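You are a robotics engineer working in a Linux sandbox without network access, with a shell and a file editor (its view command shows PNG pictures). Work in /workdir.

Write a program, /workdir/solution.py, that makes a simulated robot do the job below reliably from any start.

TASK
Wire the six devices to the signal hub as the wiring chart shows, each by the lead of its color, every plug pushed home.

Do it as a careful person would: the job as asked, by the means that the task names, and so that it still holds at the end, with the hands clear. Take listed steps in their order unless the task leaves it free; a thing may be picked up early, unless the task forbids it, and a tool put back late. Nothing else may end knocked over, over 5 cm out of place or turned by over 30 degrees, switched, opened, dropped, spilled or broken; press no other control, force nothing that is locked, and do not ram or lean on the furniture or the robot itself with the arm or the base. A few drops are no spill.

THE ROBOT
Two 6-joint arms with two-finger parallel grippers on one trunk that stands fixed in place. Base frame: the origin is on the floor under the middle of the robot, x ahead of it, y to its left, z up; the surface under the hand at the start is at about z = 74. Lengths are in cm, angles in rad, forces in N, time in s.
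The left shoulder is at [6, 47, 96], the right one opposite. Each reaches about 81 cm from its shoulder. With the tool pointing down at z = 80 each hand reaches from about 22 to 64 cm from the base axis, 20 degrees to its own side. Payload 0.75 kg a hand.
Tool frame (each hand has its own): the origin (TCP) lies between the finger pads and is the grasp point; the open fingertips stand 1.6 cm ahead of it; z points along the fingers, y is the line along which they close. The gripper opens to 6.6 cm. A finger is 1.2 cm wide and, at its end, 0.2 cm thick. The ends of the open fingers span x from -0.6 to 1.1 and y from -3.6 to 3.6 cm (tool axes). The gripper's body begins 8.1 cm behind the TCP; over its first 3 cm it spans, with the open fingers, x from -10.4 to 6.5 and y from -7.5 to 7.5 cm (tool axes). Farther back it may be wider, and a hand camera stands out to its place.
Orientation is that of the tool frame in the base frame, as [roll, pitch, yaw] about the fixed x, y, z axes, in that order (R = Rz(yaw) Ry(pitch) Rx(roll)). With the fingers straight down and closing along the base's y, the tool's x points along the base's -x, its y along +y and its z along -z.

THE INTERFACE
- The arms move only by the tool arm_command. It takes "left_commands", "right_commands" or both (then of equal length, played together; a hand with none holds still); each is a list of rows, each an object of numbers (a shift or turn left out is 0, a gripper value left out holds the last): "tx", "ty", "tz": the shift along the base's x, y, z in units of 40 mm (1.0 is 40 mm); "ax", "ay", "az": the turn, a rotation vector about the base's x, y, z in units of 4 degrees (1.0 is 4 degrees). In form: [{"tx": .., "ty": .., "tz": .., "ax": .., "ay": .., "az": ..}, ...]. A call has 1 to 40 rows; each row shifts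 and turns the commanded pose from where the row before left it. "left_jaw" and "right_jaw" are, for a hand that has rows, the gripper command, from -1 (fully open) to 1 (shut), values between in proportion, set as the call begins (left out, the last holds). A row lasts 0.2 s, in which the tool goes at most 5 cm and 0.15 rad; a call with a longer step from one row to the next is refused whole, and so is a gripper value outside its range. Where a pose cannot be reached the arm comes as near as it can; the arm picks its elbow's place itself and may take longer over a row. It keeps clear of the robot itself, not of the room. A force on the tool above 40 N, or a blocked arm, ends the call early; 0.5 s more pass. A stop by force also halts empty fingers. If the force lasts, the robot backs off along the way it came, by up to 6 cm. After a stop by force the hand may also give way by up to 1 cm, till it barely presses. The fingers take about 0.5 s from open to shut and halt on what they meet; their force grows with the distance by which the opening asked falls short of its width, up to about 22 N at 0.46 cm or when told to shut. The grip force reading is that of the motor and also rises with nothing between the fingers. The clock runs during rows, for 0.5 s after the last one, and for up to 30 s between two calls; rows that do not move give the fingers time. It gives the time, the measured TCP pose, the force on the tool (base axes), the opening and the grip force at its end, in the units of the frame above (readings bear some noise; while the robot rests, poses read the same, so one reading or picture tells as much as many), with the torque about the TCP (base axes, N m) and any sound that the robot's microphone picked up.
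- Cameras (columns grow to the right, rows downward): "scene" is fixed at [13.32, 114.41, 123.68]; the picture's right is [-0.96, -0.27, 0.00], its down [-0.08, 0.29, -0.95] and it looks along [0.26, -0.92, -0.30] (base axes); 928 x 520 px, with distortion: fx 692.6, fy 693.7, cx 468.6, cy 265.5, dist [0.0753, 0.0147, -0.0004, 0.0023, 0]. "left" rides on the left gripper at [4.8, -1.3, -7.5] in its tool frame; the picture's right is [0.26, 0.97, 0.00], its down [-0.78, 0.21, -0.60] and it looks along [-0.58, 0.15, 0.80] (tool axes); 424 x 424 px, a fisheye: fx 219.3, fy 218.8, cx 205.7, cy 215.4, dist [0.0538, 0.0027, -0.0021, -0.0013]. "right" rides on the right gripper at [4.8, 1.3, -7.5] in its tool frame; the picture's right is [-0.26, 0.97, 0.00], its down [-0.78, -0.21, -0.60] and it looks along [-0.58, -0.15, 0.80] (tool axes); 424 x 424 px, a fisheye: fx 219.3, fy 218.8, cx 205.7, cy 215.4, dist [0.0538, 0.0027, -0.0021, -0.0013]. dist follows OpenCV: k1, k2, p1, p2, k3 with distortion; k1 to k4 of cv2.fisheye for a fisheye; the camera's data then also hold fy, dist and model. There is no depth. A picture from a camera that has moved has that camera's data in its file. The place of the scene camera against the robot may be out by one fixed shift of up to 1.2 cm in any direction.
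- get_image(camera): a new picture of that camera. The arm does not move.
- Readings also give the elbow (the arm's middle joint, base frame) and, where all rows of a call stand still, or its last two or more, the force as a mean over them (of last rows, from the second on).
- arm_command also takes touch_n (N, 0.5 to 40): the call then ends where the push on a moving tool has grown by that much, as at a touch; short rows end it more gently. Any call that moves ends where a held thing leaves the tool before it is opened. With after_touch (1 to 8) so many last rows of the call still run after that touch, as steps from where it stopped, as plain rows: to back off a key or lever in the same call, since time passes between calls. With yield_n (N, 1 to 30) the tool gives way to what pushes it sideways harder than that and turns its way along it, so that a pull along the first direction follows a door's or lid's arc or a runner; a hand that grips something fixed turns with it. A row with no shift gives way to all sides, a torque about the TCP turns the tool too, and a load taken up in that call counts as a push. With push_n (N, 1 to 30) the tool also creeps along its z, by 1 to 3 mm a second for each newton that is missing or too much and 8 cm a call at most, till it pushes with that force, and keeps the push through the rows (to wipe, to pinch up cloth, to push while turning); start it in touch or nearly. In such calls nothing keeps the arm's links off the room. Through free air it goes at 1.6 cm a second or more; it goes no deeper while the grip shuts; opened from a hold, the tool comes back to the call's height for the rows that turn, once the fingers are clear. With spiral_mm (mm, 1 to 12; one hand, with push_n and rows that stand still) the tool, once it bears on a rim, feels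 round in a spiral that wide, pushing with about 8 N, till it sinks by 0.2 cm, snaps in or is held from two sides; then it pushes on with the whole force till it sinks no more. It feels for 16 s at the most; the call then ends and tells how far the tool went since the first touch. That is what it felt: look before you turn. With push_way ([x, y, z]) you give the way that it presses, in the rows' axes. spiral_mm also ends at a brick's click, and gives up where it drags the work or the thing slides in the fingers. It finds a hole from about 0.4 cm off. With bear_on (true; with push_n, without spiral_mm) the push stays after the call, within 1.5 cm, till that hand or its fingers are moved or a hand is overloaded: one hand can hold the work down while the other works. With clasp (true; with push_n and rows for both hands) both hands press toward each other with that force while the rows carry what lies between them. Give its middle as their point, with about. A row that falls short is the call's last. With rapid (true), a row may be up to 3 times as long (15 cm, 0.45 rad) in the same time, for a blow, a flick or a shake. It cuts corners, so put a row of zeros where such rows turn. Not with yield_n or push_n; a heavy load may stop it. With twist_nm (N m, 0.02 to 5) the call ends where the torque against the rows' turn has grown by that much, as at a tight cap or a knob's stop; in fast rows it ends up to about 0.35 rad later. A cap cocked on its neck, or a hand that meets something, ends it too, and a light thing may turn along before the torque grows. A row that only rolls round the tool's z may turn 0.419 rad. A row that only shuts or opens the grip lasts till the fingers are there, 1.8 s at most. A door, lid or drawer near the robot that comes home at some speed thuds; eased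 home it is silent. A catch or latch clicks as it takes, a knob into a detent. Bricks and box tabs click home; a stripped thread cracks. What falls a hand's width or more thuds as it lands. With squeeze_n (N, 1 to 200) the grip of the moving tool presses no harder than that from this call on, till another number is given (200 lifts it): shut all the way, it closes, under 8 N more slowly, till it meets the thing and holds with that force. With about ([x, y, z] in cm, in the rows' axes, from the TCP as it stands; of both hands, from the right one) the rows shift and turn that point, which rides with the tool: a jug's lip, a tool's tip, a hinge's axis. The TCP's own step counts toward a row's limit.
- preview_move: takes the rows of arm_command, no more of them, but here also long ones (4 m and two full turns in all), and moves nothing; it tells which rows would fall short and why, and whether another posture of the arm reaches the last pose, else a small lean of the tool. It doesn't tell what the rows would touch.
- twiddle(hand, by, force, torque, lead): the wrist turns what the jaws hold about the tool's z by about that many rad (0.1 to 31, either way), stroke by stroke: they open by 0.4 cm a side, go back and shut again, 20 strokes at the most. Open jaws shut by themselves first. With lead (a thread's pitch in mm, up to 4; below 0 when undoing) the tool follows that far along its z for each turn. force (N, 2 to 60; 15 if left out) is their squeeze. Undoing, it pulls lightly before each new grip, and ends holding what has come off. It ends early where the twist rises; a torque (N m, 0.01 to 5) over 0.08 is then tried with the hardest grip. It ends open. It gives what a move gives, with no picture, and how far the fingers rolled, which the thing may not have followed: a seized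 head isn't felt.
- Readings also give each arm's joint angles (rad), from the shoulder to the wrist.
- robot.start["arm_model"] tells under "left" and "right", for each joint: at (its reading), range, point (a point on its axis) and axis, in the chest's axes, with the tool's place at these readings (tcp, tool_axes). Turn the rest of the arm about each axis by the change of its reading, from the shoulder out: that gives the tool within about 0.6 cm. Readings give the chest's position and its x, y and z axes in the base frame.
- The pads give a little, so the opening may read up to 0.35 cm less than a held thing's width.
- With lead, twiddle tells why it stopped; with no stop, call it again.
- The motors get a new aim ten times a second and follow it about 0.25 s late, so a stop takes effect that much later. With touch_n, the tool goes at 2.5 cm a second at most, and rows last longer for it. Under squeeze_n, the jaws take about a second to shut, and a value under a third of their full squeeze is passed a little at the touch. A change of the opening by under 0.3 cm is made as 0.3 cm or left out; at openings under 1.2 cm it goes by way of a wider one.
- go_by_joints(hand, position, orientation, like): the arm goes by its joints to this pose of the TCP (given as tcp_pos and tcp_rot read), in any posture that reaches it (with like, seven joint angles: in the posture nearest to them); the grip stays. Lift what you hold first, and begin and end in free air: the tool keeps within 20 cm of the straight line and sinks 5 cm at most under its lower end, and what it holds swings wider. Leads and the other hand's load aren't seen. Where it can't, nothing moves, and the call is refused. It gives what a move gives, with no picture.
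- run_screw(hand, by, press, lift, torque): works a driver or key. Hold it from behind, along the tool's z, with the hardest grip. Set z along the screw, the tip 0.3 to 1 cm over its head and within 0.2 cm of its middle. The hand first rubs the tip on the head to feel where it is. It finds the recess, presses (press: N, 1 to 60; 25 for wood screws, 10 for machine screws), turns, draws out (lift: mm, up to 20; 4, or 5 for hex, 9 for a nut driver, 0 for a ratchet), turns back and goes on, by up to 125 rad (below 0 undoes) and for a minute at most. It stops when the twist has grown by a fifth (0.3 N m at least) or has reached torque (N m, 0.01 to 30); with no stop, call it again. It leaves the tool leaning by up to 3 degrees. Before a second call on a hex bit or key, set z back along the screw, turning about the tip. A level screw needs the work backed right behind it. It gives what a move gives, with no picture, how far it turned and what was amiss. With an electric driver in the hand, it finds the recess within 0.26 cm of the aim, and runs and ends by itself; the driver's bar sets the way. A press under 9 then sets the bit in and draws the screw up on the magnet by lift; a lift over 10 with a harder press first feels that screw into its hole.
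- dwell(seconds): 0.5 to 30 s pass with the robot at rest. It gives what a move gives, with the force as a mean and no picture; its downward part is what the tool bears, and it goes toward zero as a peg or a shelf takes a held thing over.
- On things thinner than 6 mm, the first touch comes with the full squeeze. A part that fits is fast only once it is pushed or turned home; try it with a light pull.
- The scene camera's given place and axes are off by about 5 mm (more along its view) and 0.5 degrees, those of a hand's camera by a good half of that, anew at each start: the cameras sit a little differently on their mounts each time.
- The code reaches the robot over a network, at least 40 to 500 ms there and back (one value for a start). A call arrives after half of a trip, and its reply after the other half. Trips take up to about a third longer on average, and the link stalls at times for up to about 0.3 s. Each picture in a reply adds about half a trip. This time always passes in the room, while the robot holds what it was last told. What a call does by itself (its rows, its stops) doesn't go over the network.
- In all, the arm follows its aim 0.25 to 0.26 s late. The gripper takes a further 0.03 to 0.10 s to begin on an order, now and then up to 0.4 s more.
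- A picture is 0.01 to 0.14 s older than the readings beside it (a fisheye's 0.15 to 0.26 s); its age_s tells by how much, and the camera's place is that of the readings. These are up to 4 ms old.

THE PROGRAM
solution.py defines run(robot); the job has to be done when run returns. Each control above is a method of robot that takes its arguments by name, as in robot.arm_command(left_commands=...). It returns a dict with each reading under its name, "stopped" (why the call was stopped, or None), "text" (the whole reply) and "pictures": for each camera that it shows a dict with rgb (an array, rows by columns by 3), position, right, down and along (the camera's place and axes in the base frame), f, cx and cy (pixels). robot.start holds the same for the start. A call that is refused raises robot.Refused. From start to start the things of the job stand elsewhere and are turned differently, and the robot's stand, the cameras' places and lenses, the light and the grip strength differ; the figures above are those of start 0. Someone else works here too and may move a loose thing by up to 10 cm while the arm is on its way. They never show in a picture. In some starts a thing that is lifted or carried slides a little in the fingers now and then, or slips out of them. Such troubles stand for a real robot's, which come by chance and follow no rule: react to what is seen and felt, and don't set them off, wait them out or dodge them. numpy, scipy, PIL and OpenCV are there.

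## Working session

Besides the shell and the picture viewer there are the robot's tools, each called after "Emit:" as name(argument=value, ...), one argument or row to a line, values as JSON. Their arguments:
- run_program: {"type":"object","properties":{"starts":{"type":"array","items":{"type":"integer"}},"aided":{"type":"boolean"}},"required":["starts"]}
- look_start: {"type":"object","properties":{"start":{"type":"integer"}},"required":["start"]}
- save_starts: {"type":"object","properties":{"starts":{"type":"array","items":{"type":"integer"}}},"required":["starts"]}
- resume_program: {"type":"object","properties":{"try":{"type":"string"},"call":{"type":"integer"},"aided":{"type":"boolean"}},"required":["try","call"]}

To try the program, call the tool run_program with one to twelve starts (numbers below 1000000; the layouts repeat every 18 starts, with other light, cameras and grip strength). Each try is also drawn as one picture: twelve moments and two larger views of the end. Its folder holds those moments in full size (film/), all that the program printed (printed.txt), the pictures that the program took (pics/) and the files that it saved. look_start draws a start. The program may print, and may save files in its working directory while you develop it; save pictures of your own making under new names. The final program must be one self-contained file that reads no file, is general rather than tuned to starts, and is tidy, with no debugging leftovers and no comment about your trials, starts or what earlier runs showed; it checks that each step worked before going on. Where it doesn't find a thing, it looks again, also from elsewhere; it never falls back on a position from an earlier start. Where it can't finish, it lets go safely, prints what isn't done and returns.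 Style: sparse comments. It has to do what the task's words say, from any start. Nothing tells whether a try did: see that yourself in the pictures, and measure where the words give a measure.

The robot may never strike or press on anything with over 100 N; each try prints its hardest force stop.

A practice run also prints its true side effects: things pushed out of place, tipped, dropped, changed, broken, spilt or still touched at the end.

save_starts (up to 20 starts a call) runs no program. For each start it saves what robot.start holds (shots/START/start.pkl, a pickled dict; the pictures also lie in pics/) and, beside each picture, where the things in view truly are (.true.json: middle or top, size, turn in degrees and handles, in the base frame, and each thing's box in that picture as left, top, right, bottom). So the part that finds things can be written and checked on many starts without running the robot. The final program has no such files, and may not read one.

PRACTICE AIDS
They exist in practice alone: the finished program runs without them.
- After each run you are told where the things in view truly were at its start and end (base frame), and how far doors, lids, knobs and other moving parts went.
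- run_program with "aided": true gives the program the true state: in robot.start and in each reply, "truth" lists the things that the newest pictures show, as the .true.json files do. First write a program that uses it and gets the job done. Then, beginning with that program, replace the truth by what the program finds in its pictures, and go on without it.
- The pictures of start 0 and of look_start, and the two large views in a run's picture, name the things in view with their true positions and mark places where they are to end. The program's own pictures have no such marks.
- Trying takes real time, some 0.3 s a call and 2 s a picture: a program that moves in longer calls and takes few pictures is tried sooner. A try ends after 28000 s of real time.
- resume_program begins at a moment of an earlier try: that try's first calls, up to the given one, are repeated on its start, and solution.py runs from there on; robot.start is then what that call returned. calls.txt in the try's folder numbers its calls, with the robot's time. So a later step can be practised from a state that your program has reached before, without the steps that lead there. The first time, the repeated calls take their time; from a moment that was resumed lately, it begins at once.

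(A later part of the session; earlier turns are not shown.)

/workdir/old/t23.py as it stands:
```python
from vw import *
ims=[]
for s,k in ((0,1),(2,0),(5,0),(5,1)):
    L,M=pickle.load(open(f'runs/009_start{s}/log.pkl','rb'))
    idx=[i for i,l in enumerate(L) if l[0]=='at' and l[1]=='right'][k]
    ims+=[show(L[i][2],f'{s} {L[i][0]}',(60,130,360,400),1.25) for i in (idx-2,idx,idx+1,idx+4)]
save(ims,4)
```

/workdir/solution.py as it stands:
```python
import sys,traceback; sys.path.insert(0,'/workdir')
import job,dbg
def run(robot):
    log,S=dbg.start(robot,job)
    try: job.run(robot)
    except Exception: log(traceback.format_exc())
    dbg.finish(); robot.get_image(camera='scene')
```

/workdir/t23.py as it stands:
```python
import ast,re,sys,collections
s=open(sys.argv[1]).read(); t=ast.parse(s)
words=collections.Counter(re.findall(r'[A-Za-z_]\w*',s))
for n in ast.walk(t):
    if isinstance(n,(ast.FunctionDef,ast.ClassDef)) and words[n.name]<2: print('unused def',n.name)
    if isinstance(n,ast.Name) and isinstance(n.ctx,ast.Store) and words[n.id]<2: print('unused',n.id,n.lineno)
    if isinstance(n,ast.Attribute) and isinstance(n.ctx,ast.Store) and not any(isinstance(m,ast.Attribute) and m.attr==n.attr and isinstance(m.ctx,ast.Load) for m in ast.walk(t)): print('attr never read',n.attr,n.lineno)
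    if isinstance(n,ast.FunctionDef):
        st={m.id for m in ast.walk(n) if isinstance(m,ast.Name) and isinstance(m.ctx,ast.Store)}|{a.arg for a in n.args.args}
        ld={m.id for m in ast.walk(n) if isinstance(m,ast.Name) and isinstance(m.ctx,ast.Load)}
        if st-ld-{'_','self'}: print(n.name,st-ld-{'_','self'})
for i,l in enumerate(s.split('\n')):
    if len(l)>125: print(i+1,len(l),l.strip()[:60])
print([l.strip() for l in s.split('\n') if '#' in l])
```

Emit:
run_program(
  starts=[68,72,73,74,75,76,77,78,79,80,81,82],
)

```text
start 68: the program ran to its end; ended at 1232 s after 636 calls; force stops 0; side effects: none; picture: runs/038_start68/film.png
truly, at the start (base frame, cm): yellow lead middle [33.1, -6.0, 74.4]; yellow plug middle [45.6, -5.7, 74.7], turned -107.0 degrees; yellow plug middle [43.8, -13.2, 74.7], turned -106.0 degrees; black lead middle [27.2, -25.0, 74.3]; black plug middle [37.7, -17.9, 74.7], turned -74.0 degrees; black plug middle [39.9, -25.6, 74.7], turned -74.0 degrees; red lead middle [29.4, 16.6, 74.5]; red plug middle [41.8, 19.7, 74.8], turned -94.0 degrees; red plug middle [41.1, 11.8, 74.7], turned -95.0 degrees; white lead middle [33.1, 2.5, 74.4]; white plug middle [46.5, 6.3, 74.7], turned -86.0 degrees; white plug middle [43.6, -1.1, 74.8], turned -83.0 degrees; blue lead middle [31.8, 23.9, 74.3]; blue plug middle [39.2, 34.3, 74.7], turned -54.0 degrees; blue plug middle [43.9, 27.8, 74.7], turned -54.0 degrees; green lead middle [31.0, -37.5, 74.3]
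truly, at the end (base frame, cm): yellow lead middle [39.9, 16.3, 76.6]; yellow plug middle [50.4, 28.5, 78.5], turned -90.0 degrees; yellow plug middle [50.4, 4.5, 78.5], turned -90.0 degrees; black lead middle [39.7, 8.9, 76.4]; black plug middle [50.4, 20.5, 78.5], turned -89.0 degrees; black plug middle [50.4, -2.3, 78.5], turned -90.0 degrees; red lead middle [38.8, 7.0, 76.0]; red plug middle [50.4, 12.5, 78.5], turned -90.0 degrees; red plug middle [50.4, 1.1, 78.5], turned -90.0 degrees; white lead middle [38.9, -13.2, 76.0]; white plug middle [50.4, -5.7, 78.5], turned -90.0 degrees; white plug middle [50.4, -20.5, 78.5], turned -90.0 degrees; blue lead middle [39.1, -20.5, 75.9]; blue plug middle [50.4, -12.5, 78.5], turned -90.0 degrees; blue plug middle [50.4, -28.5, 78.5], turned -90.0 degrees; green lead middle [40.7, -22.7, 76.6]

start 72: the program ran to its end; ended at 886 s after 571 calls; force stops 0; side effects: none; picture: runs/038_start72/film.png
truly, at the start (base frame, cm): yellow lead middle [27.2, -10.6, 74.4]; yellow plug middle [38.4, -4.9, 74.7], turned -86.0 degrees; yellow plug middle [39.9, -13.1, 74.7], turned -81.0 degrees; black lead middle [31.7, -27.6, 74.3]; black plug middle [41.6, -19.6, 74.7], turned -70.0 degrees; black plug middle [44.4, -27.1, 74.7], turned -70.0 degrees; red lead middle [33.2, 19.5, 74.3]; red plug middle [45.7, 17.6, 74.7], turned -117.0 degrees; red plug middle [42.1, 10.4, 74.7], turned -117.0 degrees; white lead middle [33.8, -3.9, 74.3]; white plug middle [46.4, -1.4, 74.7], turned -97.0 degrees; white plug middle [45.0, -9.4, 74.7], turned -92.0 degrees; blue lead middle [35.6, 33.9, 74.3]; blue plug middle [48.2, 34.1, 74.7], turned -108.0 degrees; blue plug middle [45.8, 26.4,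 74.7], turned -108.0 degrees; green lead middle [34.7, -37.2, 74.3]
truly, at the end (base frame, cm): yellow lead middle [40.1, 16.5, 76.2]; yellow plug middle [50.4, 28.5, 78.5], turned -90.0 degrees; yellow plug middle [50.4, 4.5, 78.5], turned -90.0 degrees; black lead middle [39.8, 9.0, 76.4]; black plug middle [50.4, 20.5, 78.5], turned -89.0 degrees; black plug middle [50.4, -2.3, 78.5], turned -90.0 degrees; red lead middle [38.7, 6.9, 76.0]; red plug middle [50.4, 12.5, 78.5], turned -90.0 degrees; red plug middle [50.4, 1.1, 78.4], turned -89.0 degrees; white lead middle [38.9, -13.0, 76.2]; white plug middle [50.4, -5.7, 78.5], turned -90.0 degrees; white plug middle [50.4, -20.5, 78.5], turned -90.0 degrees; blue lead middle [39.0, -20.2, 76.1]; blue plug middle [50.4, -12.5, 78.5], turned -90.0 degrees; blue plug middle [50.4, -28.5, 78.5], turned -91.0 degrees; green lead middle [40.6, -22.8, 76.7]

start 73: the program ran to its end; ended at 1024 s after 603 calls; force stops 0; side effects: none; picture: runs/038_start73/film.png
truly, at the start (base frame, cm): yellow lead middle [27.6, -6.2, 74.4]; yellow plug middle [40.3, -6.3, 74.7], turned -109.0 degrees; yellow plug middle [37.6, -13.8, 74.8], turned -110.0 degrees; black lead middle [35.4, -12.7, 74.3]; black plug middle [48.0, -11.5, 74.7], turned -103.0 degrees; black plug middle [46.2, -19.3, 74.7], turned -103.0 degrees; red lead middle [30.6, 15.2, 74.3]; red plug middle [42.9, 19.5, 74.7], turned -86.0 degrees; red plug middle [42.4, 12.4, 74.7], turned -84.0 degrees; white lead middle [33.0, 5.0, 74.3]; white plug middle [45.4, 6.2, 74.7], turned -103.0 degrees; white plug middle [44.1, -1.2, 74.7], turned -106.0 degrees; blue lead middle [27.2, 31.3, 74.3]; blue plug middle [39.8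, 32.4, 74.7], turned -103.0 degrees; blue plug middle [38.0, 24.6, 74.7], turned -103.0 degrees; green lead middle [33.9, -30.4, 74.3]
truly, at the end (base frame, cm): yellow lead middle [39.9, 16.4, 76.6]; yellow plug middle [50.4, 28.5, 78.5], turned -90.0 degrees; yellow plug middle [50.4, 4.5, 78.5], turned -90.0 degrees; black lead middle [39.7, 9.1, 76.5]; black plug middle [50.4, 20.5, 78.5], turned -90.0 degrees; black plug middle [50.4, -2.3, 78.5], turned -91.0 degrees; red lead middle [38.7, 6.9, 76.1]; red plug middle [50.4, 12.5, 78.5], turned -89.0 degrees; red plug middle [50.4, 1.1, 78.5], turned -90.0 degrees; white lead middle [39.0, -13.4, 76.0]; white plug middle [50.4, -5.7, 78.5], turned -90.0 degrees; white plug middle [50.4, -20.5, 78.5], turned -90.0 degrees; blue lead middle [39.1, -20.5, 76.0]; blue plug middle [50.4, -12.5, 78.5], turned -90.0 degrees; blue plug middle [50.4, -28.5, 78.5], turned -90.0 degrees; green lead middle [40.7, -22.7, 76.5]

start 74: the program ran to its end; ended at 1234 s after 680 calls; force stops 1, the hardest at 40 N; side effects: none; picture: runs/038_start74/film.png
truly, at the start (base frame, cm): yellow lead middle [30.8, -8.9, 74.3]; yellow plug middle [42.9, -4.9, 74.7], turned -90.0 degrees; yellow plug middle [42.9, -12.9, 74.7], turned -90.0 degrees; black lead middle [25.9, -21.9, 74.3]; black plug middle [38.4, -19.8, 74.7], turned -100.0 degrees; black plug middle [37.2, -27.6, 74.7], turned -103.0 degrees; red lead middle [32.9, 10.0, 74.3]; red plug middle [47.0, 10.2, 74.7], turned -109.0 degrees; red plug middle [41.2, 1.7, 74.7], turned -103.0 degrees; white lead middle [31.5, 2.4, 74.4]; white plug middle [43.5, 6.3, 74.7], turned -90.0 degrees; white plug middle [43.6, -1.7,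 74.7], turned -90.0 degrees; blue lead middle [28.6, 33.3, 74.3]; blue plug middle [41.3, 33.2, 74.7], turned -109.0 degrees; blue plug middle [38.8, 25.6, 74.7], turned -109.0 degrees; green lead middle [30.9, -24.8, 74.4]
truly, at the end (base frame, cm): yellow lead middle [40.0, 16.5, 76.3]; yellow plug middle [50.4, 28.5, 78.5], turned -90.0 degrees; yellow plug middle [50.4, 4.5, 78.5], turned -90.0 degrees; black lead middle [39.8, 9.0, 76.4]; black plug middle [50.4, 20.5, 78.5], turned -90.0 degrees; black plug middle [50.4, -2.3, 78.5], turned -90.0 degrees; red lead middle [38.7, 6.9, 76.1]; red plug middle [50.4, 12.5, 78.5], turned -90.0 degrees; red plug middle [50.4, 1.1, 78.5], turned -90.0 degrees; white lead middle [38.9, -13.2, 76.1]; white plug middle [50.3, -5.7, 78.6], turned -89.0 degrees; white plug middle [50.4, -20.5, 78.5], turned -90.0 degrees; blue lead middle [39.0, -20.2, 76.0]; blue plug middle [50.4, -12.5, 78.5], turned -90.0 degrees; blue plug middle [50.4, -28.5, 78.5], turned -91.0 degrees; green lead middle [40.7, -22.8, 76.6]

start 75: the program ran to its end; ended at 993 s after 655 calls; force stops 0; side effects: none; picture: runs/038_start75/film.png
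truly, at the start (base frame, cm): yellow lead middle [34.5, -16.7, 74.4]; yellow plug middle [47.0, -14.3, 74.7], turned -95.0 degrees; yellow plug middle [45.9, -22.3, 74.7], turned -98.0 degrees; black lead middle [31.7, -14.0, 74.3]; black plug middle [43.8, -10.4, 74.7], turned -92.0 degrees; black plug middle [43.7, -18.4, 74.7], turned -93.0 degrees; red lead middle [32.6, 19.0, 74.5]; red plug middle [45.4, 19.8, 74.8], turned -103.0 degrees; red plug middle [43.2, 12.1, 74.7], turned -107.0 degrees; white lead middle [33.2, -2.1, 74.3]; white plug middle [44.9, 2.8, 74.7], turned -86.0 degrees; white plug middle [45.5, -5.2, 74.7], turned -86.0 degrees; blue lead middle [35.1, 25.4, 74.3]; blue plug middle [44.8, 33.3, 74.7], turned -71.0 degrees; blue plug middle [48.0, 25.9, 74.7], turned -71.0 degrees; green lead middle [39.3, -45.5, 74.3]
truly, at the end (base frame, cm): yellow lead middle [39.9, 16.4, 76.6]; yellow plug middle [50.4, 28.5, 78.5], turned -90.0 degrees; yellow plug middle [50.4, 4.5, 78.5], turned -90.0 degrees; black lead middle [39.7, 9.0, 76.4]; black plug middle [50.4, 20.5, 78.5], turned -90.0 degrees; black plug middle [50.4, -2.3, 78.5], turned -90.0 degrees; red lead middle [38.8, 7.0, 76.0]; red plug middle [50.4, 12.5, 78.5], turned -90.0 degrees; red plug middle [50.4, 1.1, 78.5], turned -90.0 degrees; white lead middle [39.0, -12.9, 75.9]; white plug middle [50.4, -5.7, 78.5], turned -90.0 degrees; white plug middle [50.4, -20.5, 78.5], turned -90.0 degrees; blue lead middle [39.1, -20.5, 75.9]; blue plug middle [50.4, -12.5, 78.5], turned -89.0 degrees; blue plug middle [50.4, -28.5, 78.5], turned -90.0 degrees; green lead middle [40.7, -22.8, 76.5]

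start 76: the program ran to its end; ended at 1079 s after 687 calls; force stops 2, the hardest at 40 N; side effects: none; picture: runs/038_start76/film.png
truly, at the start (base frame, cm): yellow lead middle [32.5, -5.2, 74.4]; yellow plug middle [45.0, -7.3, 74.7], turned -118.0 degrees; yellow plug middle [41.3, -14.4, 74.7], turned -116.0 degrees; black lead middle [35.3, -13.8, 74.3]; black plug middle [47.8, -14.7, 74.7], turned -115.0 degrees; black plug middle [45.0, -22.3, 74.7], turned -112.0 degrees; red lead middle [34.1, 17.4, 74.3]; red plug middle [46.8, 18.5, 74.7], turned -103.0 degrees; red plug middle [44.9, 10.8, 74.7], turned -103.0 degrees; white lead middle [33.4, 10.7, 74.4]; white plug middle [44.1, 15.8, 74.7], turned -92.0 degrees; white plug middle [46.6, 6.8, 74.7], turned -88.0 degrees; blue lead middle [26.2, 31.3, 74.3]; blue plug middle [38.8, 32.5, 74.7], turned -103.0 degrees; blue plug middle [37.0, 24.7, 74.7], turned -103.0 degrees; green lead middle [26.5, -29.9, 74.3]
truly, at the end (base frame, cm): yellow lead middle [40.0, 16.4, 76.2]; yellow plug middle [50.4, 28.5, 78.5], turned -90.0 degrees; yellow plug middle [50.4, 4.5, 78.5], turned -89.0 degrees; black lead middle [39.8, 9.1, 76.4]; black plug middle [50.4, 20.5, 78.5], turned -90.0 degrees; black plug middle [50.4, -2.3, 78.5], turned -90.0 degrees; red lead middle [38.7, 6.8, 76.1]; red plug middle [50.4, 12.5, 78.5], turned -90.0 degrees; red plug middle [50.4, 1.1, 78.5], turned -90.0 degrees; white lead middle [39.0, -13.3, 76.0]; white plug middle [50.4, -5.7, 78.5], turned -90.0 degrees; white plug middle [50.4, -20.5, 78.5], turned -90.0 degrees; blue lead middle [39.1, -20.3, 75.9]; blue plug middle [50.4, -12.5, 78.5], turned -90.0 degrees; blue plug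 middle [50.4, -28.5, 78.4], turned -91.0 degrees; green lead middle [40.6, -22.7, 76.6]

start 77: the program ran to its end; ended at 1091 s after 643 calls; force stops 0; side effects: none; picture: runs/038_start77/film.png
truly, at the start (base frame, cm): yellow lead middle [33.8, -10.5, 74.3]; yellow plug middle [45.5, -5.7, 74.7], turned -86.0 degrees; yellow plug middle [46.1, -13.7, 74.7], turned -86.0 degrees; black lead middle [34.5, -15.2, 74.4]; black plug middle [45.9, -9.7, 74.7], turned -83.0 degrees; black plug middle [46.9, -17.6, 74.7], turned -83.0 degrees; red lead middle [31.2, 9.4, 74.4]; red plug middle [40.4, 18.7, 74.7], turned -61.0 degrees; red plug middle [43.8, 10.2, 74.7], turned -66.0 degrees; white lead middle [35.5, 2.8, 74.4]; white plug middle [47.7, 6.6, 74.7], turned -93.0 degrees; white plug middle [47.4, -1.4, 74.7], turned -87.0 degrees; blue lead middle [35.2, 37.4, 74.3]; blue plug middle [47.7, 35.1, 74.7], turned -119.0 degrees; blue plug middle [43.9, 28.1, 74.7], turned -119.0 degrees; green lead middle [33.9, -42.5, 74.3]
truly, at the end (base frame, cm): yellow lead middle [40.0, 16.4, 76.3]; yellow plug middle [50.4, 28.5, 78.5], turned -89.0 degrees; yellow plug middle [50.4, 4.5, 78.5], turned -90.0 degrees; black lead middle [39.9, 9.1, 76.3]; black plug middle [50.4, 20.5, 78.5], turned 100.0 degrees; black plug middle [50.4, -2.3, 78.5], turned -90.0 degrees; red lead middle [39.3, 7.4, 76.7]; red plug middle [50.4, 12.5, 78.5], turned 91.0 degrees; red plug middle [50.4, 1.2, 78.5], turned 88.0 degrees; white lead middle [39.0, -13.0, 76.0]; white plug middle [50.4, -5.7, 78.5], turned -90.0 degrees; white plug middle [50.4, -20.5, 78.5], turned -90.0 degrees; blue lead middle [39.1, -20.4, 76.0]; blue plug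 middle [50.4, -12.5, 78.5], turned -90.0 degrees; blue plug middle [50.4, -28.5, 78.5], turned -90.0 degrees; green lead middle [40.7, -22.8, 76.6]

start 78: the program ran to its end; ended at 1064 s after 645 calls; force stops 0; side effects: none; picture: runs/038_start78/film.png
truly, at the start (base frame, cm): yellow lead middle [31.6, -2.1, 74.3]; yellow plug middle [43.6, 1.9, 74.7], turned -90.0 degrees; yellow plug middle [43.6, -6.1, 74.7], turned -90.0 degrees; black lead middle [34.1, -14.4, 74.3]; black plug middle [46.6, -11.8, 74.7], turned -97.0 degrees; black plug middle [45.6, -19.8, 74.7], turned -97.0 degrees; red lead middle [29.4, 21.6, 74.3]; red plug middle [41.6, 18.1, 74.7], turned -125.0 degrees; red plug middle [37.0, 11.5, 74.7], turned -125.0 degrees; white lead middle [30.8, 2.8, 74.4]; white plug middle [43.2, 5.6, 74.7], turned -97.0 degrees; white plug middle [42.3, -2.4, 74.7], turned -97.0 degrees; blue lead middle [36.6, 19.8, 74.4]; blue plug middle [47.1, 26.3, 74.7], turned -80.0 degrees; blue plug middle [48.4, 18.4, 74.7], turned -80.0 degrees; green lead middle [32.9, -31.6, 74.3]
truly, at the end (base frame, cm): yellow lead middle [39.9, 16.3, 76.7]; yellow plug middle [50.4, 28.4, 78.5], turned -89.0 degrees; yellow plug middle [50.4, 4.5, 78.5], turned -90.0 degrees; black lead middle [39.7, 9.2, 76.6]; black plug middle [50.4, 20.5, 78.5], turned -89.0 degrees; black plug middle [50.4, -2.3, 78.5], turned -90.0 degrees; red lead middle [38.9, 8.8, 76.0]; red plug middle [50.3, 12.5, 78.4], turned -90.0 degrees; red plug middle [50.3, 1.1, 78.4], turned -91.0 degrees; white lead middle [39.0, -13.3, 75.8]; white plug middle [50.4, -5.7, 78.5], turned -90.0 degrees; white plug middle [50.4, -20.5, 78.5], turned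 -90.0 degrees; blue lead middle [41.9, -20.0, 77.0]; blue plug middle [50.4, -28.5, 78.5], turned 90.0 degrees; blue plug middle [50.4, -12.5, 78.5], turned 85.0 degrees; green lead middle [40.7, -22.6, 76.4]

start 79: the program ran to its end; ended at 1133 s after 666 calls; force stops 0; side effects: none; picture: runs/038_start79/film.png
truly, at the start (base frame, cm): yellow lead middle [36.1, -9.4, 74.3]; yellow plug middle [48.4, -6.4, 74.7], turned -95.0 degrees; yellow plug middle [47.8, -14.3, 74.7], turned -95.0 degrees; black lead middle [28.4, -22.7, 74.3]; black plug middle [40.8, -19.7, 74.7], turned -95.0 degrees; black plug middle [40.1, -27.7, 74.7], turned -95.0 degrees; red lead middle [32.9, 14.8, 74.3]; red plug middle [44.5, 19.9, 74.7], turned -85.0 degrees; red plug middle [45.2, 12.0, 74.7], turned -85.0 degrees; white lead middle [27.0, -2.7, 74.4]; white plug middle [39.9, -0.7, 74.7], turned -100.0 degrees; white plug middle [37.9, -8.9, 74.8], turned -98.0 degrees; blue lead middle [26.1, 30.2, 74.3]; blue plug middle [38.5, 32.8, 74.7], turned -97.0 degrees; blue plug middle [37.5, 24.8, 74.7], turned -97.0 degrees; green lead middle [40.4, -47.3, 74.3]
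truly, at the end (base frame, cm): yellow lead middle [40.0, 16.3, 76.4]; yellow plug middle [50.4, 28.5, 78.5], turned -89.0 degrees; yellow plug middle [50.4, 4.5, 78.5], turned -89.0 degrees; black lead middle [39.8, 8.9, 76.4]; black plug middle [50.4, 20.5, 78.5], turned -89.0 degrees; black plug middle [50.4, -2.3, 78.5], turned -90.0 degrees; red lead middle [38.7, 6.9, 76.1]; red plug middle [50.4, 12.4, 78.5], turned -88.0 degrees; red plug middle [50.4, 1.2, 78.5], turned -92.0 degrees; white lead middle [39.0, -13.3, 76.0]; white plug middle [50.4, -5.7, 78.5], turned -90.0 degrees; white plug middle [50.4, -20.5, 78.5], turned -90.0 degrees; blue lead middle [39.1, -20.2, 76.0]; blue plug middle [50.4, -12.5, 78.5], turned -90.0 degrees; blue plug middle [50.4, -28.5, 78.5], turned -90.0 degrees; green lead middle [40.7, -22.9, 76.5]

start 80: the program ran to its end; ended at 912 s after 601 calls; force stops 1, the hardest at 40 N; side effects: none; picture: runs/038_start80/film.png
truly, at the start (base frame, cm): yellow lead middle [32.5, -17.4, 74.4]; yellow plug middle [46.4, -14.6, 74.8], turned -95.0 degrees; yellow plug middle [42.4, -22.4, 74.7], turned -89.0 degrees; black lead middle [31.5, -23.1, 74.3]; black plug middle [43.5, -18.9, 74.7], turned -91.0 degrees; black plug middle [43.6, -26.9, 74.7], turned -89.0 degrees; red lead middle [32.2, 14.1, 74.3]; red plug middle [43.8, 19.2, 74.7], turned -85.0 degrees; red plug middle [44.5, 11.3, 74.7], turned -85.0 degrees; white lead middle [35.3, -13.6, 74.5]; white plug middle [39.1, -3.6, 74.7], turned -56.0 degrees; white plug middle [49.3, -8.0, 74.7], turned -56.0 degrees; blue lead middle [32.5, 34.0, 74.3]; blue plug middle [44.7, 30.6, 74.7], turned -124.0 degrees; blue plug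 middle [40.3, 24.0, 74.7], turned -124.0 degrees; green lead middle [31.7, -42.4, 74.3]
truly, at the end (base frame, cm): yellow lead middle [40.0, 16.3, 76.5]; yellow plug middle [50.4, 28.5, 78.5], turned -90.0 degrees; yellow plug middle [50.4, 4.5, 78.5], turned -89.0 degrees; black lead middle [39.7, 9.0, 76.4]; black plug middle [50.4, 20.5, 78.5], turned -90.0 degrees; black plug middle [50.4, -2.3, 78.5], turned -90.0 degrees; red lead middle [38.7, 6.8, 76.0]; red plug middle [50.4, 12.5, 78.5], turned -90.0 degrees; red plug middle [50.4, 1.1, 78.5], turned -89.0 degrees; white lead middle [38.9, -13.4, 76.3]; white plug middle [50.4, -5.7, 78.5], turned -83.0 degrees; white plug middle [50.4, -20.5, 78.5], turned -90.0 degrees; blue lead middle [39.0, -20.4, 76.0]; blue plug middle [50.4, -12.5, 78.5], turned -91.0 degrees; blue plug middle [50.4, -28.5, 78.5], turned -90.0 degrees; green lead middle [40.6, -22.6, 76.7]

start 81: the program ran to its end; ended at 1165 s after 617 calls; force stops 0; side effects: none; picture: runs/038_start81/film.png
truly, at the start (base frame, cm): yellow lead middle [35.2, -1.7, 74.4]; yellow plug middle [47.3, 2.2, 74.7], turned -91.0 degrees; yellow plug middle [47.2, -5.8, 74.7], turned -91.0 degrees; black lead middle [36.2, -18.2, 74.3]; black plug middle [48.7, -15.7, 74.7], turned -97.0 degrees; black plug middle [47.7, -23.7, 74.7], turned -97.0 degrees; red lead middle [26.1, 11.4, 74.3]; red plug middle [36.1, 19.2, 74.7], turned -70.0 degrees; red plug middle [38.8, 11.7, 74.7], turned -70.0 degrees; white lead middle [36.6, 1.6, 74.3]; white plug middle [48.7, 5.6, 74.7], turned -91.0 degrees; white plug middle [48.5, -2.4, 74.7], turned -95.0 degrees; blue lead middle [37.0, 34.8, 74.3]; blue plug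 middle [49.6, 33.4, 74.7], turned -115.0 degrees; blue plug middle [46.3, 26.2, 74.7], turned -115.0 degrees; green lead middle [35.8, -32.3, 74.3]
truly, at the end (base frame, cm): yellow lead middle [40.0, 16.4, 76.5]; yellow plug middle [50.4, 28.5, 78.5], turned -90.0 degrees; yellow plug middle [50.4, 4.5, 78.5], turned -90.0 degrees; black lead middle [39.7, 9.0, 76.4]; black plug middle [50.4, 20.5, 78.5], turned -90.0 degrees; black plug middle [50.4, -2.3, 78.5], turned -90.0 degrees; red lead middle [38.8, 6.9, 76.0]; red plug middle [50.4, 12.5, 78.5], turned -90.0 degrees; red plug middle [50.4, 1.1, 78.5], turned -90.0 degrees; white lead middle [39.0, -13.0, 75.9]; white plug middle [50.4, -5.7, 78.5], turned -90.0 degrees; white plug middle [50.4, -20.5, 78.5], turned -90.0 degrees; blue lead middle [39.1, -20.2, 76.0]; blue plug middle [50.4, -12.5, 78.5], turned -90.0 degrees; blue plug middle [50.4, -28.5, 78.5], turned -90.0 degrees; green lead middle [40.6, -22.8, 76.6]

start 82: the program ran to its end; ended at 1064 s after 688 calls; force stops 0; side effects: none; picture: runs/038_start82/film.png
truly, at the start (base frame, cm): yellow lead middle [27.8, -3.3, 74.3]; yellow plug middle [39.4, 1.7, 74.7], turned -85.0 degrees; yellow plug middle [40.1, -6.3, 74.7], turned -85.0 degrees; black lead middle [32.5, -14.8, 74.3]; black plug middle [44.4, -10.3, 74.7], turned -87.0 degrees; black plug middle [44.7, -18.3, 74.7], turned -88.0 degrees; red lead middle [30.8, 17.6, 74.3]; red plug middle [43.3, 19.5, 74.7], turned -99.0 degrees; red plug middle [42.0, 11.6, 74.7], turned -99.0 degrees; white lead middle [36.8, -5.2, 74.4]; white plug middle [47.6, 1.3, 74.7], turned -77.0 degrees; white plug middle [49.5, -6.4, 74.7], turned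 -77.0 degrees; blue lead middle [32.9, 34.3, 74.3]; blue plug middle [45.5, 35.2, 74.7], turned -104.0 degrees; blue plug middle [43.6, 27.4, 74.7], turned -104.0 degrees; green lead middle [33.6, -41.7, 74.3]
truly, at the end (base frame, cm): yellow lead middle [40.0, 16.4, 76.4]; yellow plug middle [50.4, 28.5, 78.5], turned -90.0 degrees; yellow plug middle [50.4, 4.5, 78.5], turned -89.0 degrees; black lead middle [39.7, 9.1, 76.4]; black plug middle [50.4, 20.5, 78.5], turned -90.0 degrees; black plug middle [50.4, -2.3, 78.5], turned -90.0 degrees; red lead middle [38.8, 6.7, 76.0]; red plug middle [50.4, 12.5, 78.5], turned -90.0 degrees; red plug middle [50.4, 1.1, 78.5], turned -90.0 degrees; white lead middle [40.9, -13.1, 76.2]; white plug middle [50.4, -5.7, 78.5], turned 90.0 degrees; white plug middle [50.4, -20.5, 78.5], turned 90.0 degrees; blue lead middle [39.1, -20.2, 76.0]; blue plug middle [50.4, -12.5, 78.5], turned -90.0 degrees; blue plug middle [50.4, -28.5, 78.5], turned -91.0 degrees; green lead middle [40.6, -22.6, 76.5]
```

```bash
cd /workdir && mkdir -p old/v19 && cp core.py plugs.py chart.py skills.py job.py old/v19 && ./rep.sh 038 | sed -E 's/ (sp|p8|p14)\* ok//g; s/@44//g' | cut -c1-260 | head -80
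```

```text
--- runs/038_start68
chart 0.51 0.59 0.25; r white(-8,3)>park ^-11,-40 lay[-11.-48.5]; l yellow(-8,-9)>park ^-11,48 lay[-11.39.5]; l red(-11,16)>4; l red(-10,23)>2; r black(-12,-22)>5/-9 ^-12,11; l black(-13,11)>1; r white(-10,-49)>9/18 ^-12,-2 !! the socket is out of reach with t
--- runs/038_start72
chart 0.4 0.56 0.27; l red(-10,14)>4 sp; l red(-6,21)>2 sp; l yellow(-14,-1)>park ^-11,18 lay[-11.27.5]; r black(-10,-16)>park ^-11,-48 lay[-11.-39.5]; r white(-6,3)>6; r white(-7,-6)>9; l blue(-6,30)>10/9 lay[-11.,2.] ^-14,11; r blue(-11,2)>10 ^-12,-10; r blu
--- runs/038_start73
chart 0.51 0.57 0.27; r white(-8,3)>park ^-11,-38 lay[-11.-47.5]; l red(-10,16)>4; l red(-9,23)>2; r black(-6,-15)>5 ^-12,11; l black(-13,9)>1; l yellow(-12,-2)>park ^-11,10 lay[-11.18.5]; r white(-10,-48)>9/18 ^-12,-2 sp sp; r white(-13,-3)>6@47 sp; r green(-
--- runs/038_start74
chart 0.6 0.58 0.25; r white(-9,10)>park/9 ^-11,-46 lay[-11.-36.5]; l red(-5,14)>2; l red(-11,5)>4; l yellow(-9,-1)>park ^-11,12 lay[-11.21.5]; r black(-14,-16)>park ^-11,-30 lay[-11.-20.5]; r white(-10,-37)>6@34 ^-10,-12 sp* FIRMSTOP ok; r white(-11,-11)>9; r
--- runs/038_start75
chart 0.52 0.57 0.26; r white(-7,-1)>park ^-11,-40 lay[-11.-48.5]; l red(-9,16)>4; l red(-6,23)>2; r black(-8,-14)>5 ^-12,11; l black(-12,10)>1; l yellow(-6,-7)>park/-18 ^-11,10 lay[-11.18.5]; r white(-12,-40)>6@34/18 ^-12,-16; r white(-13,-16)>9 sp !! the plu
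--- runs/038_start76
chart 0.4 0.6 0.26; r white(-5,11)>park/18 ^-11,-36 lay[-11.-44.5]; l red(-7,15)>4; l red(-5,22)>2; l yellow(-7,-3)>park ^-11,12 lay[-11.21.5]; r black(-4,-11)>park ^-11,-30 lay[-11.-21.5]; r white(-11,-44)>9/18 ^-12,-2; r white(-12,-4)>6 sp sp; l yellow(-11,2
--- runs/038_start77
chart 0.49 0.58 0.24; r white(-5,3)>park ^-11,-34 lay[-11.-43.5]; l red(-11,15)>4; l red(-13,21)>2; r black(-5,-14)>5 ^-10,10; r black(-9,11)>1@34 slide-4.,4. lay[-18.,16.]; l black(-18,16)>1; l yellow(-7,-2)>park/-18 ^-11,18 lay[-11.26.5]; r white(-11,-34)>6@
--- runs/038_start78
chart 0.55 0.49 0.25; l yellow(-8,6)>park ^-11,34 lay[-11.42.5]; r white(-9,10)>park ^-11,-44 lay[-11.-35.5]; l red(-15,16)>4; l red(-10,23)>2; r black(-6,-16)>park ^-11,4 lay[-11.-4.5]; l black(-13,3)>park ^-11,2 lay[-11.10.5]; r white(-11,-36)>6 ^-12,-16; r 
--- runs/038_start79
chart 0.51 0.55 0.27; r white(-14,-5)>park ^-11,-34 lay[-11.-42.5] !!2 the hand did not arrive; l red(-7,16)>4; l red(-7,24)>2; l yellow(-4,-2)>park/-9 ^-11,12 lay[-11.20.5]; r black(-11,-16)>park ^-11,-30 lay[-11.-20.5]; r white(-12,-42)>9 ^-12,-2; r white(-1
--- runs/038_start80
chart 0.35 0.53 0.24; l red(-7,15)>4; l red(-8,23)>2; r yellow(-10,-18)>park ^-11,-34 lay[-11.-43.5]; r black(-8,-23)>park ^-11,-40 lay[-11.-48.5]; r white(-11,1)>6@41 ^-12,-16; r white(-12,-14)>9; l blue(-12,28)>10@34/18 lay[-11.,2.] ^-12,10; r blue(-11,2)>10
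--- runs/038_start81
chart 0.45 0.57 0.26; r yellow(-5,-2)>park ^-11,-38 lay[-11.-46.5]; r white(-3,10)>park/18 ^-11,-38 lay[-11.-28.5]; l red(-13,16)>4; l red(-16,23)>2; r black(-4,-20)>5 ^-12,11; l black(-9,14)>1 slide0.,-1.5; r white(-11,-29)>6 ^-12,-16; r white(-13,-15)>9 sp; 
--- runs/038_start82
chart 0.52 0.58 0.27; r yellow(-12,-2)>park ^-11,-34 lay[-11.-43.5]; r white(-2,-4)>park ^-11,-18 lay[-11.-26.5]; l red(-10,16)>4; l red(-8,23)>2; r black(-7,-14)>park ^-11,-40 lay[-11.-48.5]; r white(-11,-27)>9 ^-12,-2 sp; r white(-14,-4)>6; r black(-10,-49)>
```

```bash
cd /workdir && python3 build.py && python3 t23.py solution.py; wc solution.py; cat build.py
```

```text
1671 lines; long: [] 
unused def run
["# Panel frame: x into the sockets' face, y along the row to the left, z up from the socket row.", '# Tool frame, y measured outward from the pad: three edges of a finger, and its whole outline from the camera.', '# Plug frame: origin in the middle of the body, x toward the pin.', '# The cords of a plugged lead hang in the air, sinking from the sockets to the table.', '# Board frame: u to the right, v up the leaning board.', '# Corners of the gripper in the tool frame: finger rail, motor, camera and wrist.']
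 1670 10356 83032 solution.py
import re,ast,sys
HEAD='''"""Wires six devices to a signal hub as the wiring chart shows.

The hand cameras find the socket row, which then serves as the frame for all poses and corrects the arms' readings.
The chart is read by matching its rows to the printed labels. Lead by lead, each plug is found, gripped, lined up,
felt into its socket and pushed home; at the end every socket is looked at again.
"""
import itertools

import cv2
import numpy as np
from scipy import ndimage
from scipy.optimize import linear_sum_assignment, minimize
from scipy.spatial.transform import Rotation as Rot

'''
parts=[]
for f in ('core','plugs','chart','skills','job'):
    s=open(f+'.py').read()
    s=s.replace('def log(*words):\n    pass\n\n\n','')
    L=[l for l in s.split('\n') if not re.match(r'(from \S+ import|import )',l) and not l.lstrip().startswith('log(') and not l.endswith('# debug')]
    parts.append('\n'.join(L).strip('\n'))
s=HEAD+'\n\n\n'.join(parts)+'\n'
s=s.replace('self.mount, self.mount_share = fit_mount','self.mount = fit_mount').replace('return mount, share','return mount').replace('share, x = max(fits, key=lambda f: f[0])','_, x = max(fits, key=lambda f: f[0])')
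tree=ast.parse(s); L=s.split('\n')
for n in ast.walk(tree):
    if isinstance(n,ast.ExceptHandler) and n.name and not any(isinstance(m,ast.Name) and m.id==n.name for m in ast.walk(n)):
        L[n.lineno-1]=L[n.lineno-1].replace(' as '+n.name,'')
s='\n'.join(L); ast.parse(s)
open(sys.argv[1] if len(sys.argv)>1 else 'solution.py','w').write(s)
print(len(L),'lines; long:',[i+1 for i,l in enumerate(L) if len(l)>130], 'log' if re.search(r'(?<![._\w])log\(',s) else '')
```

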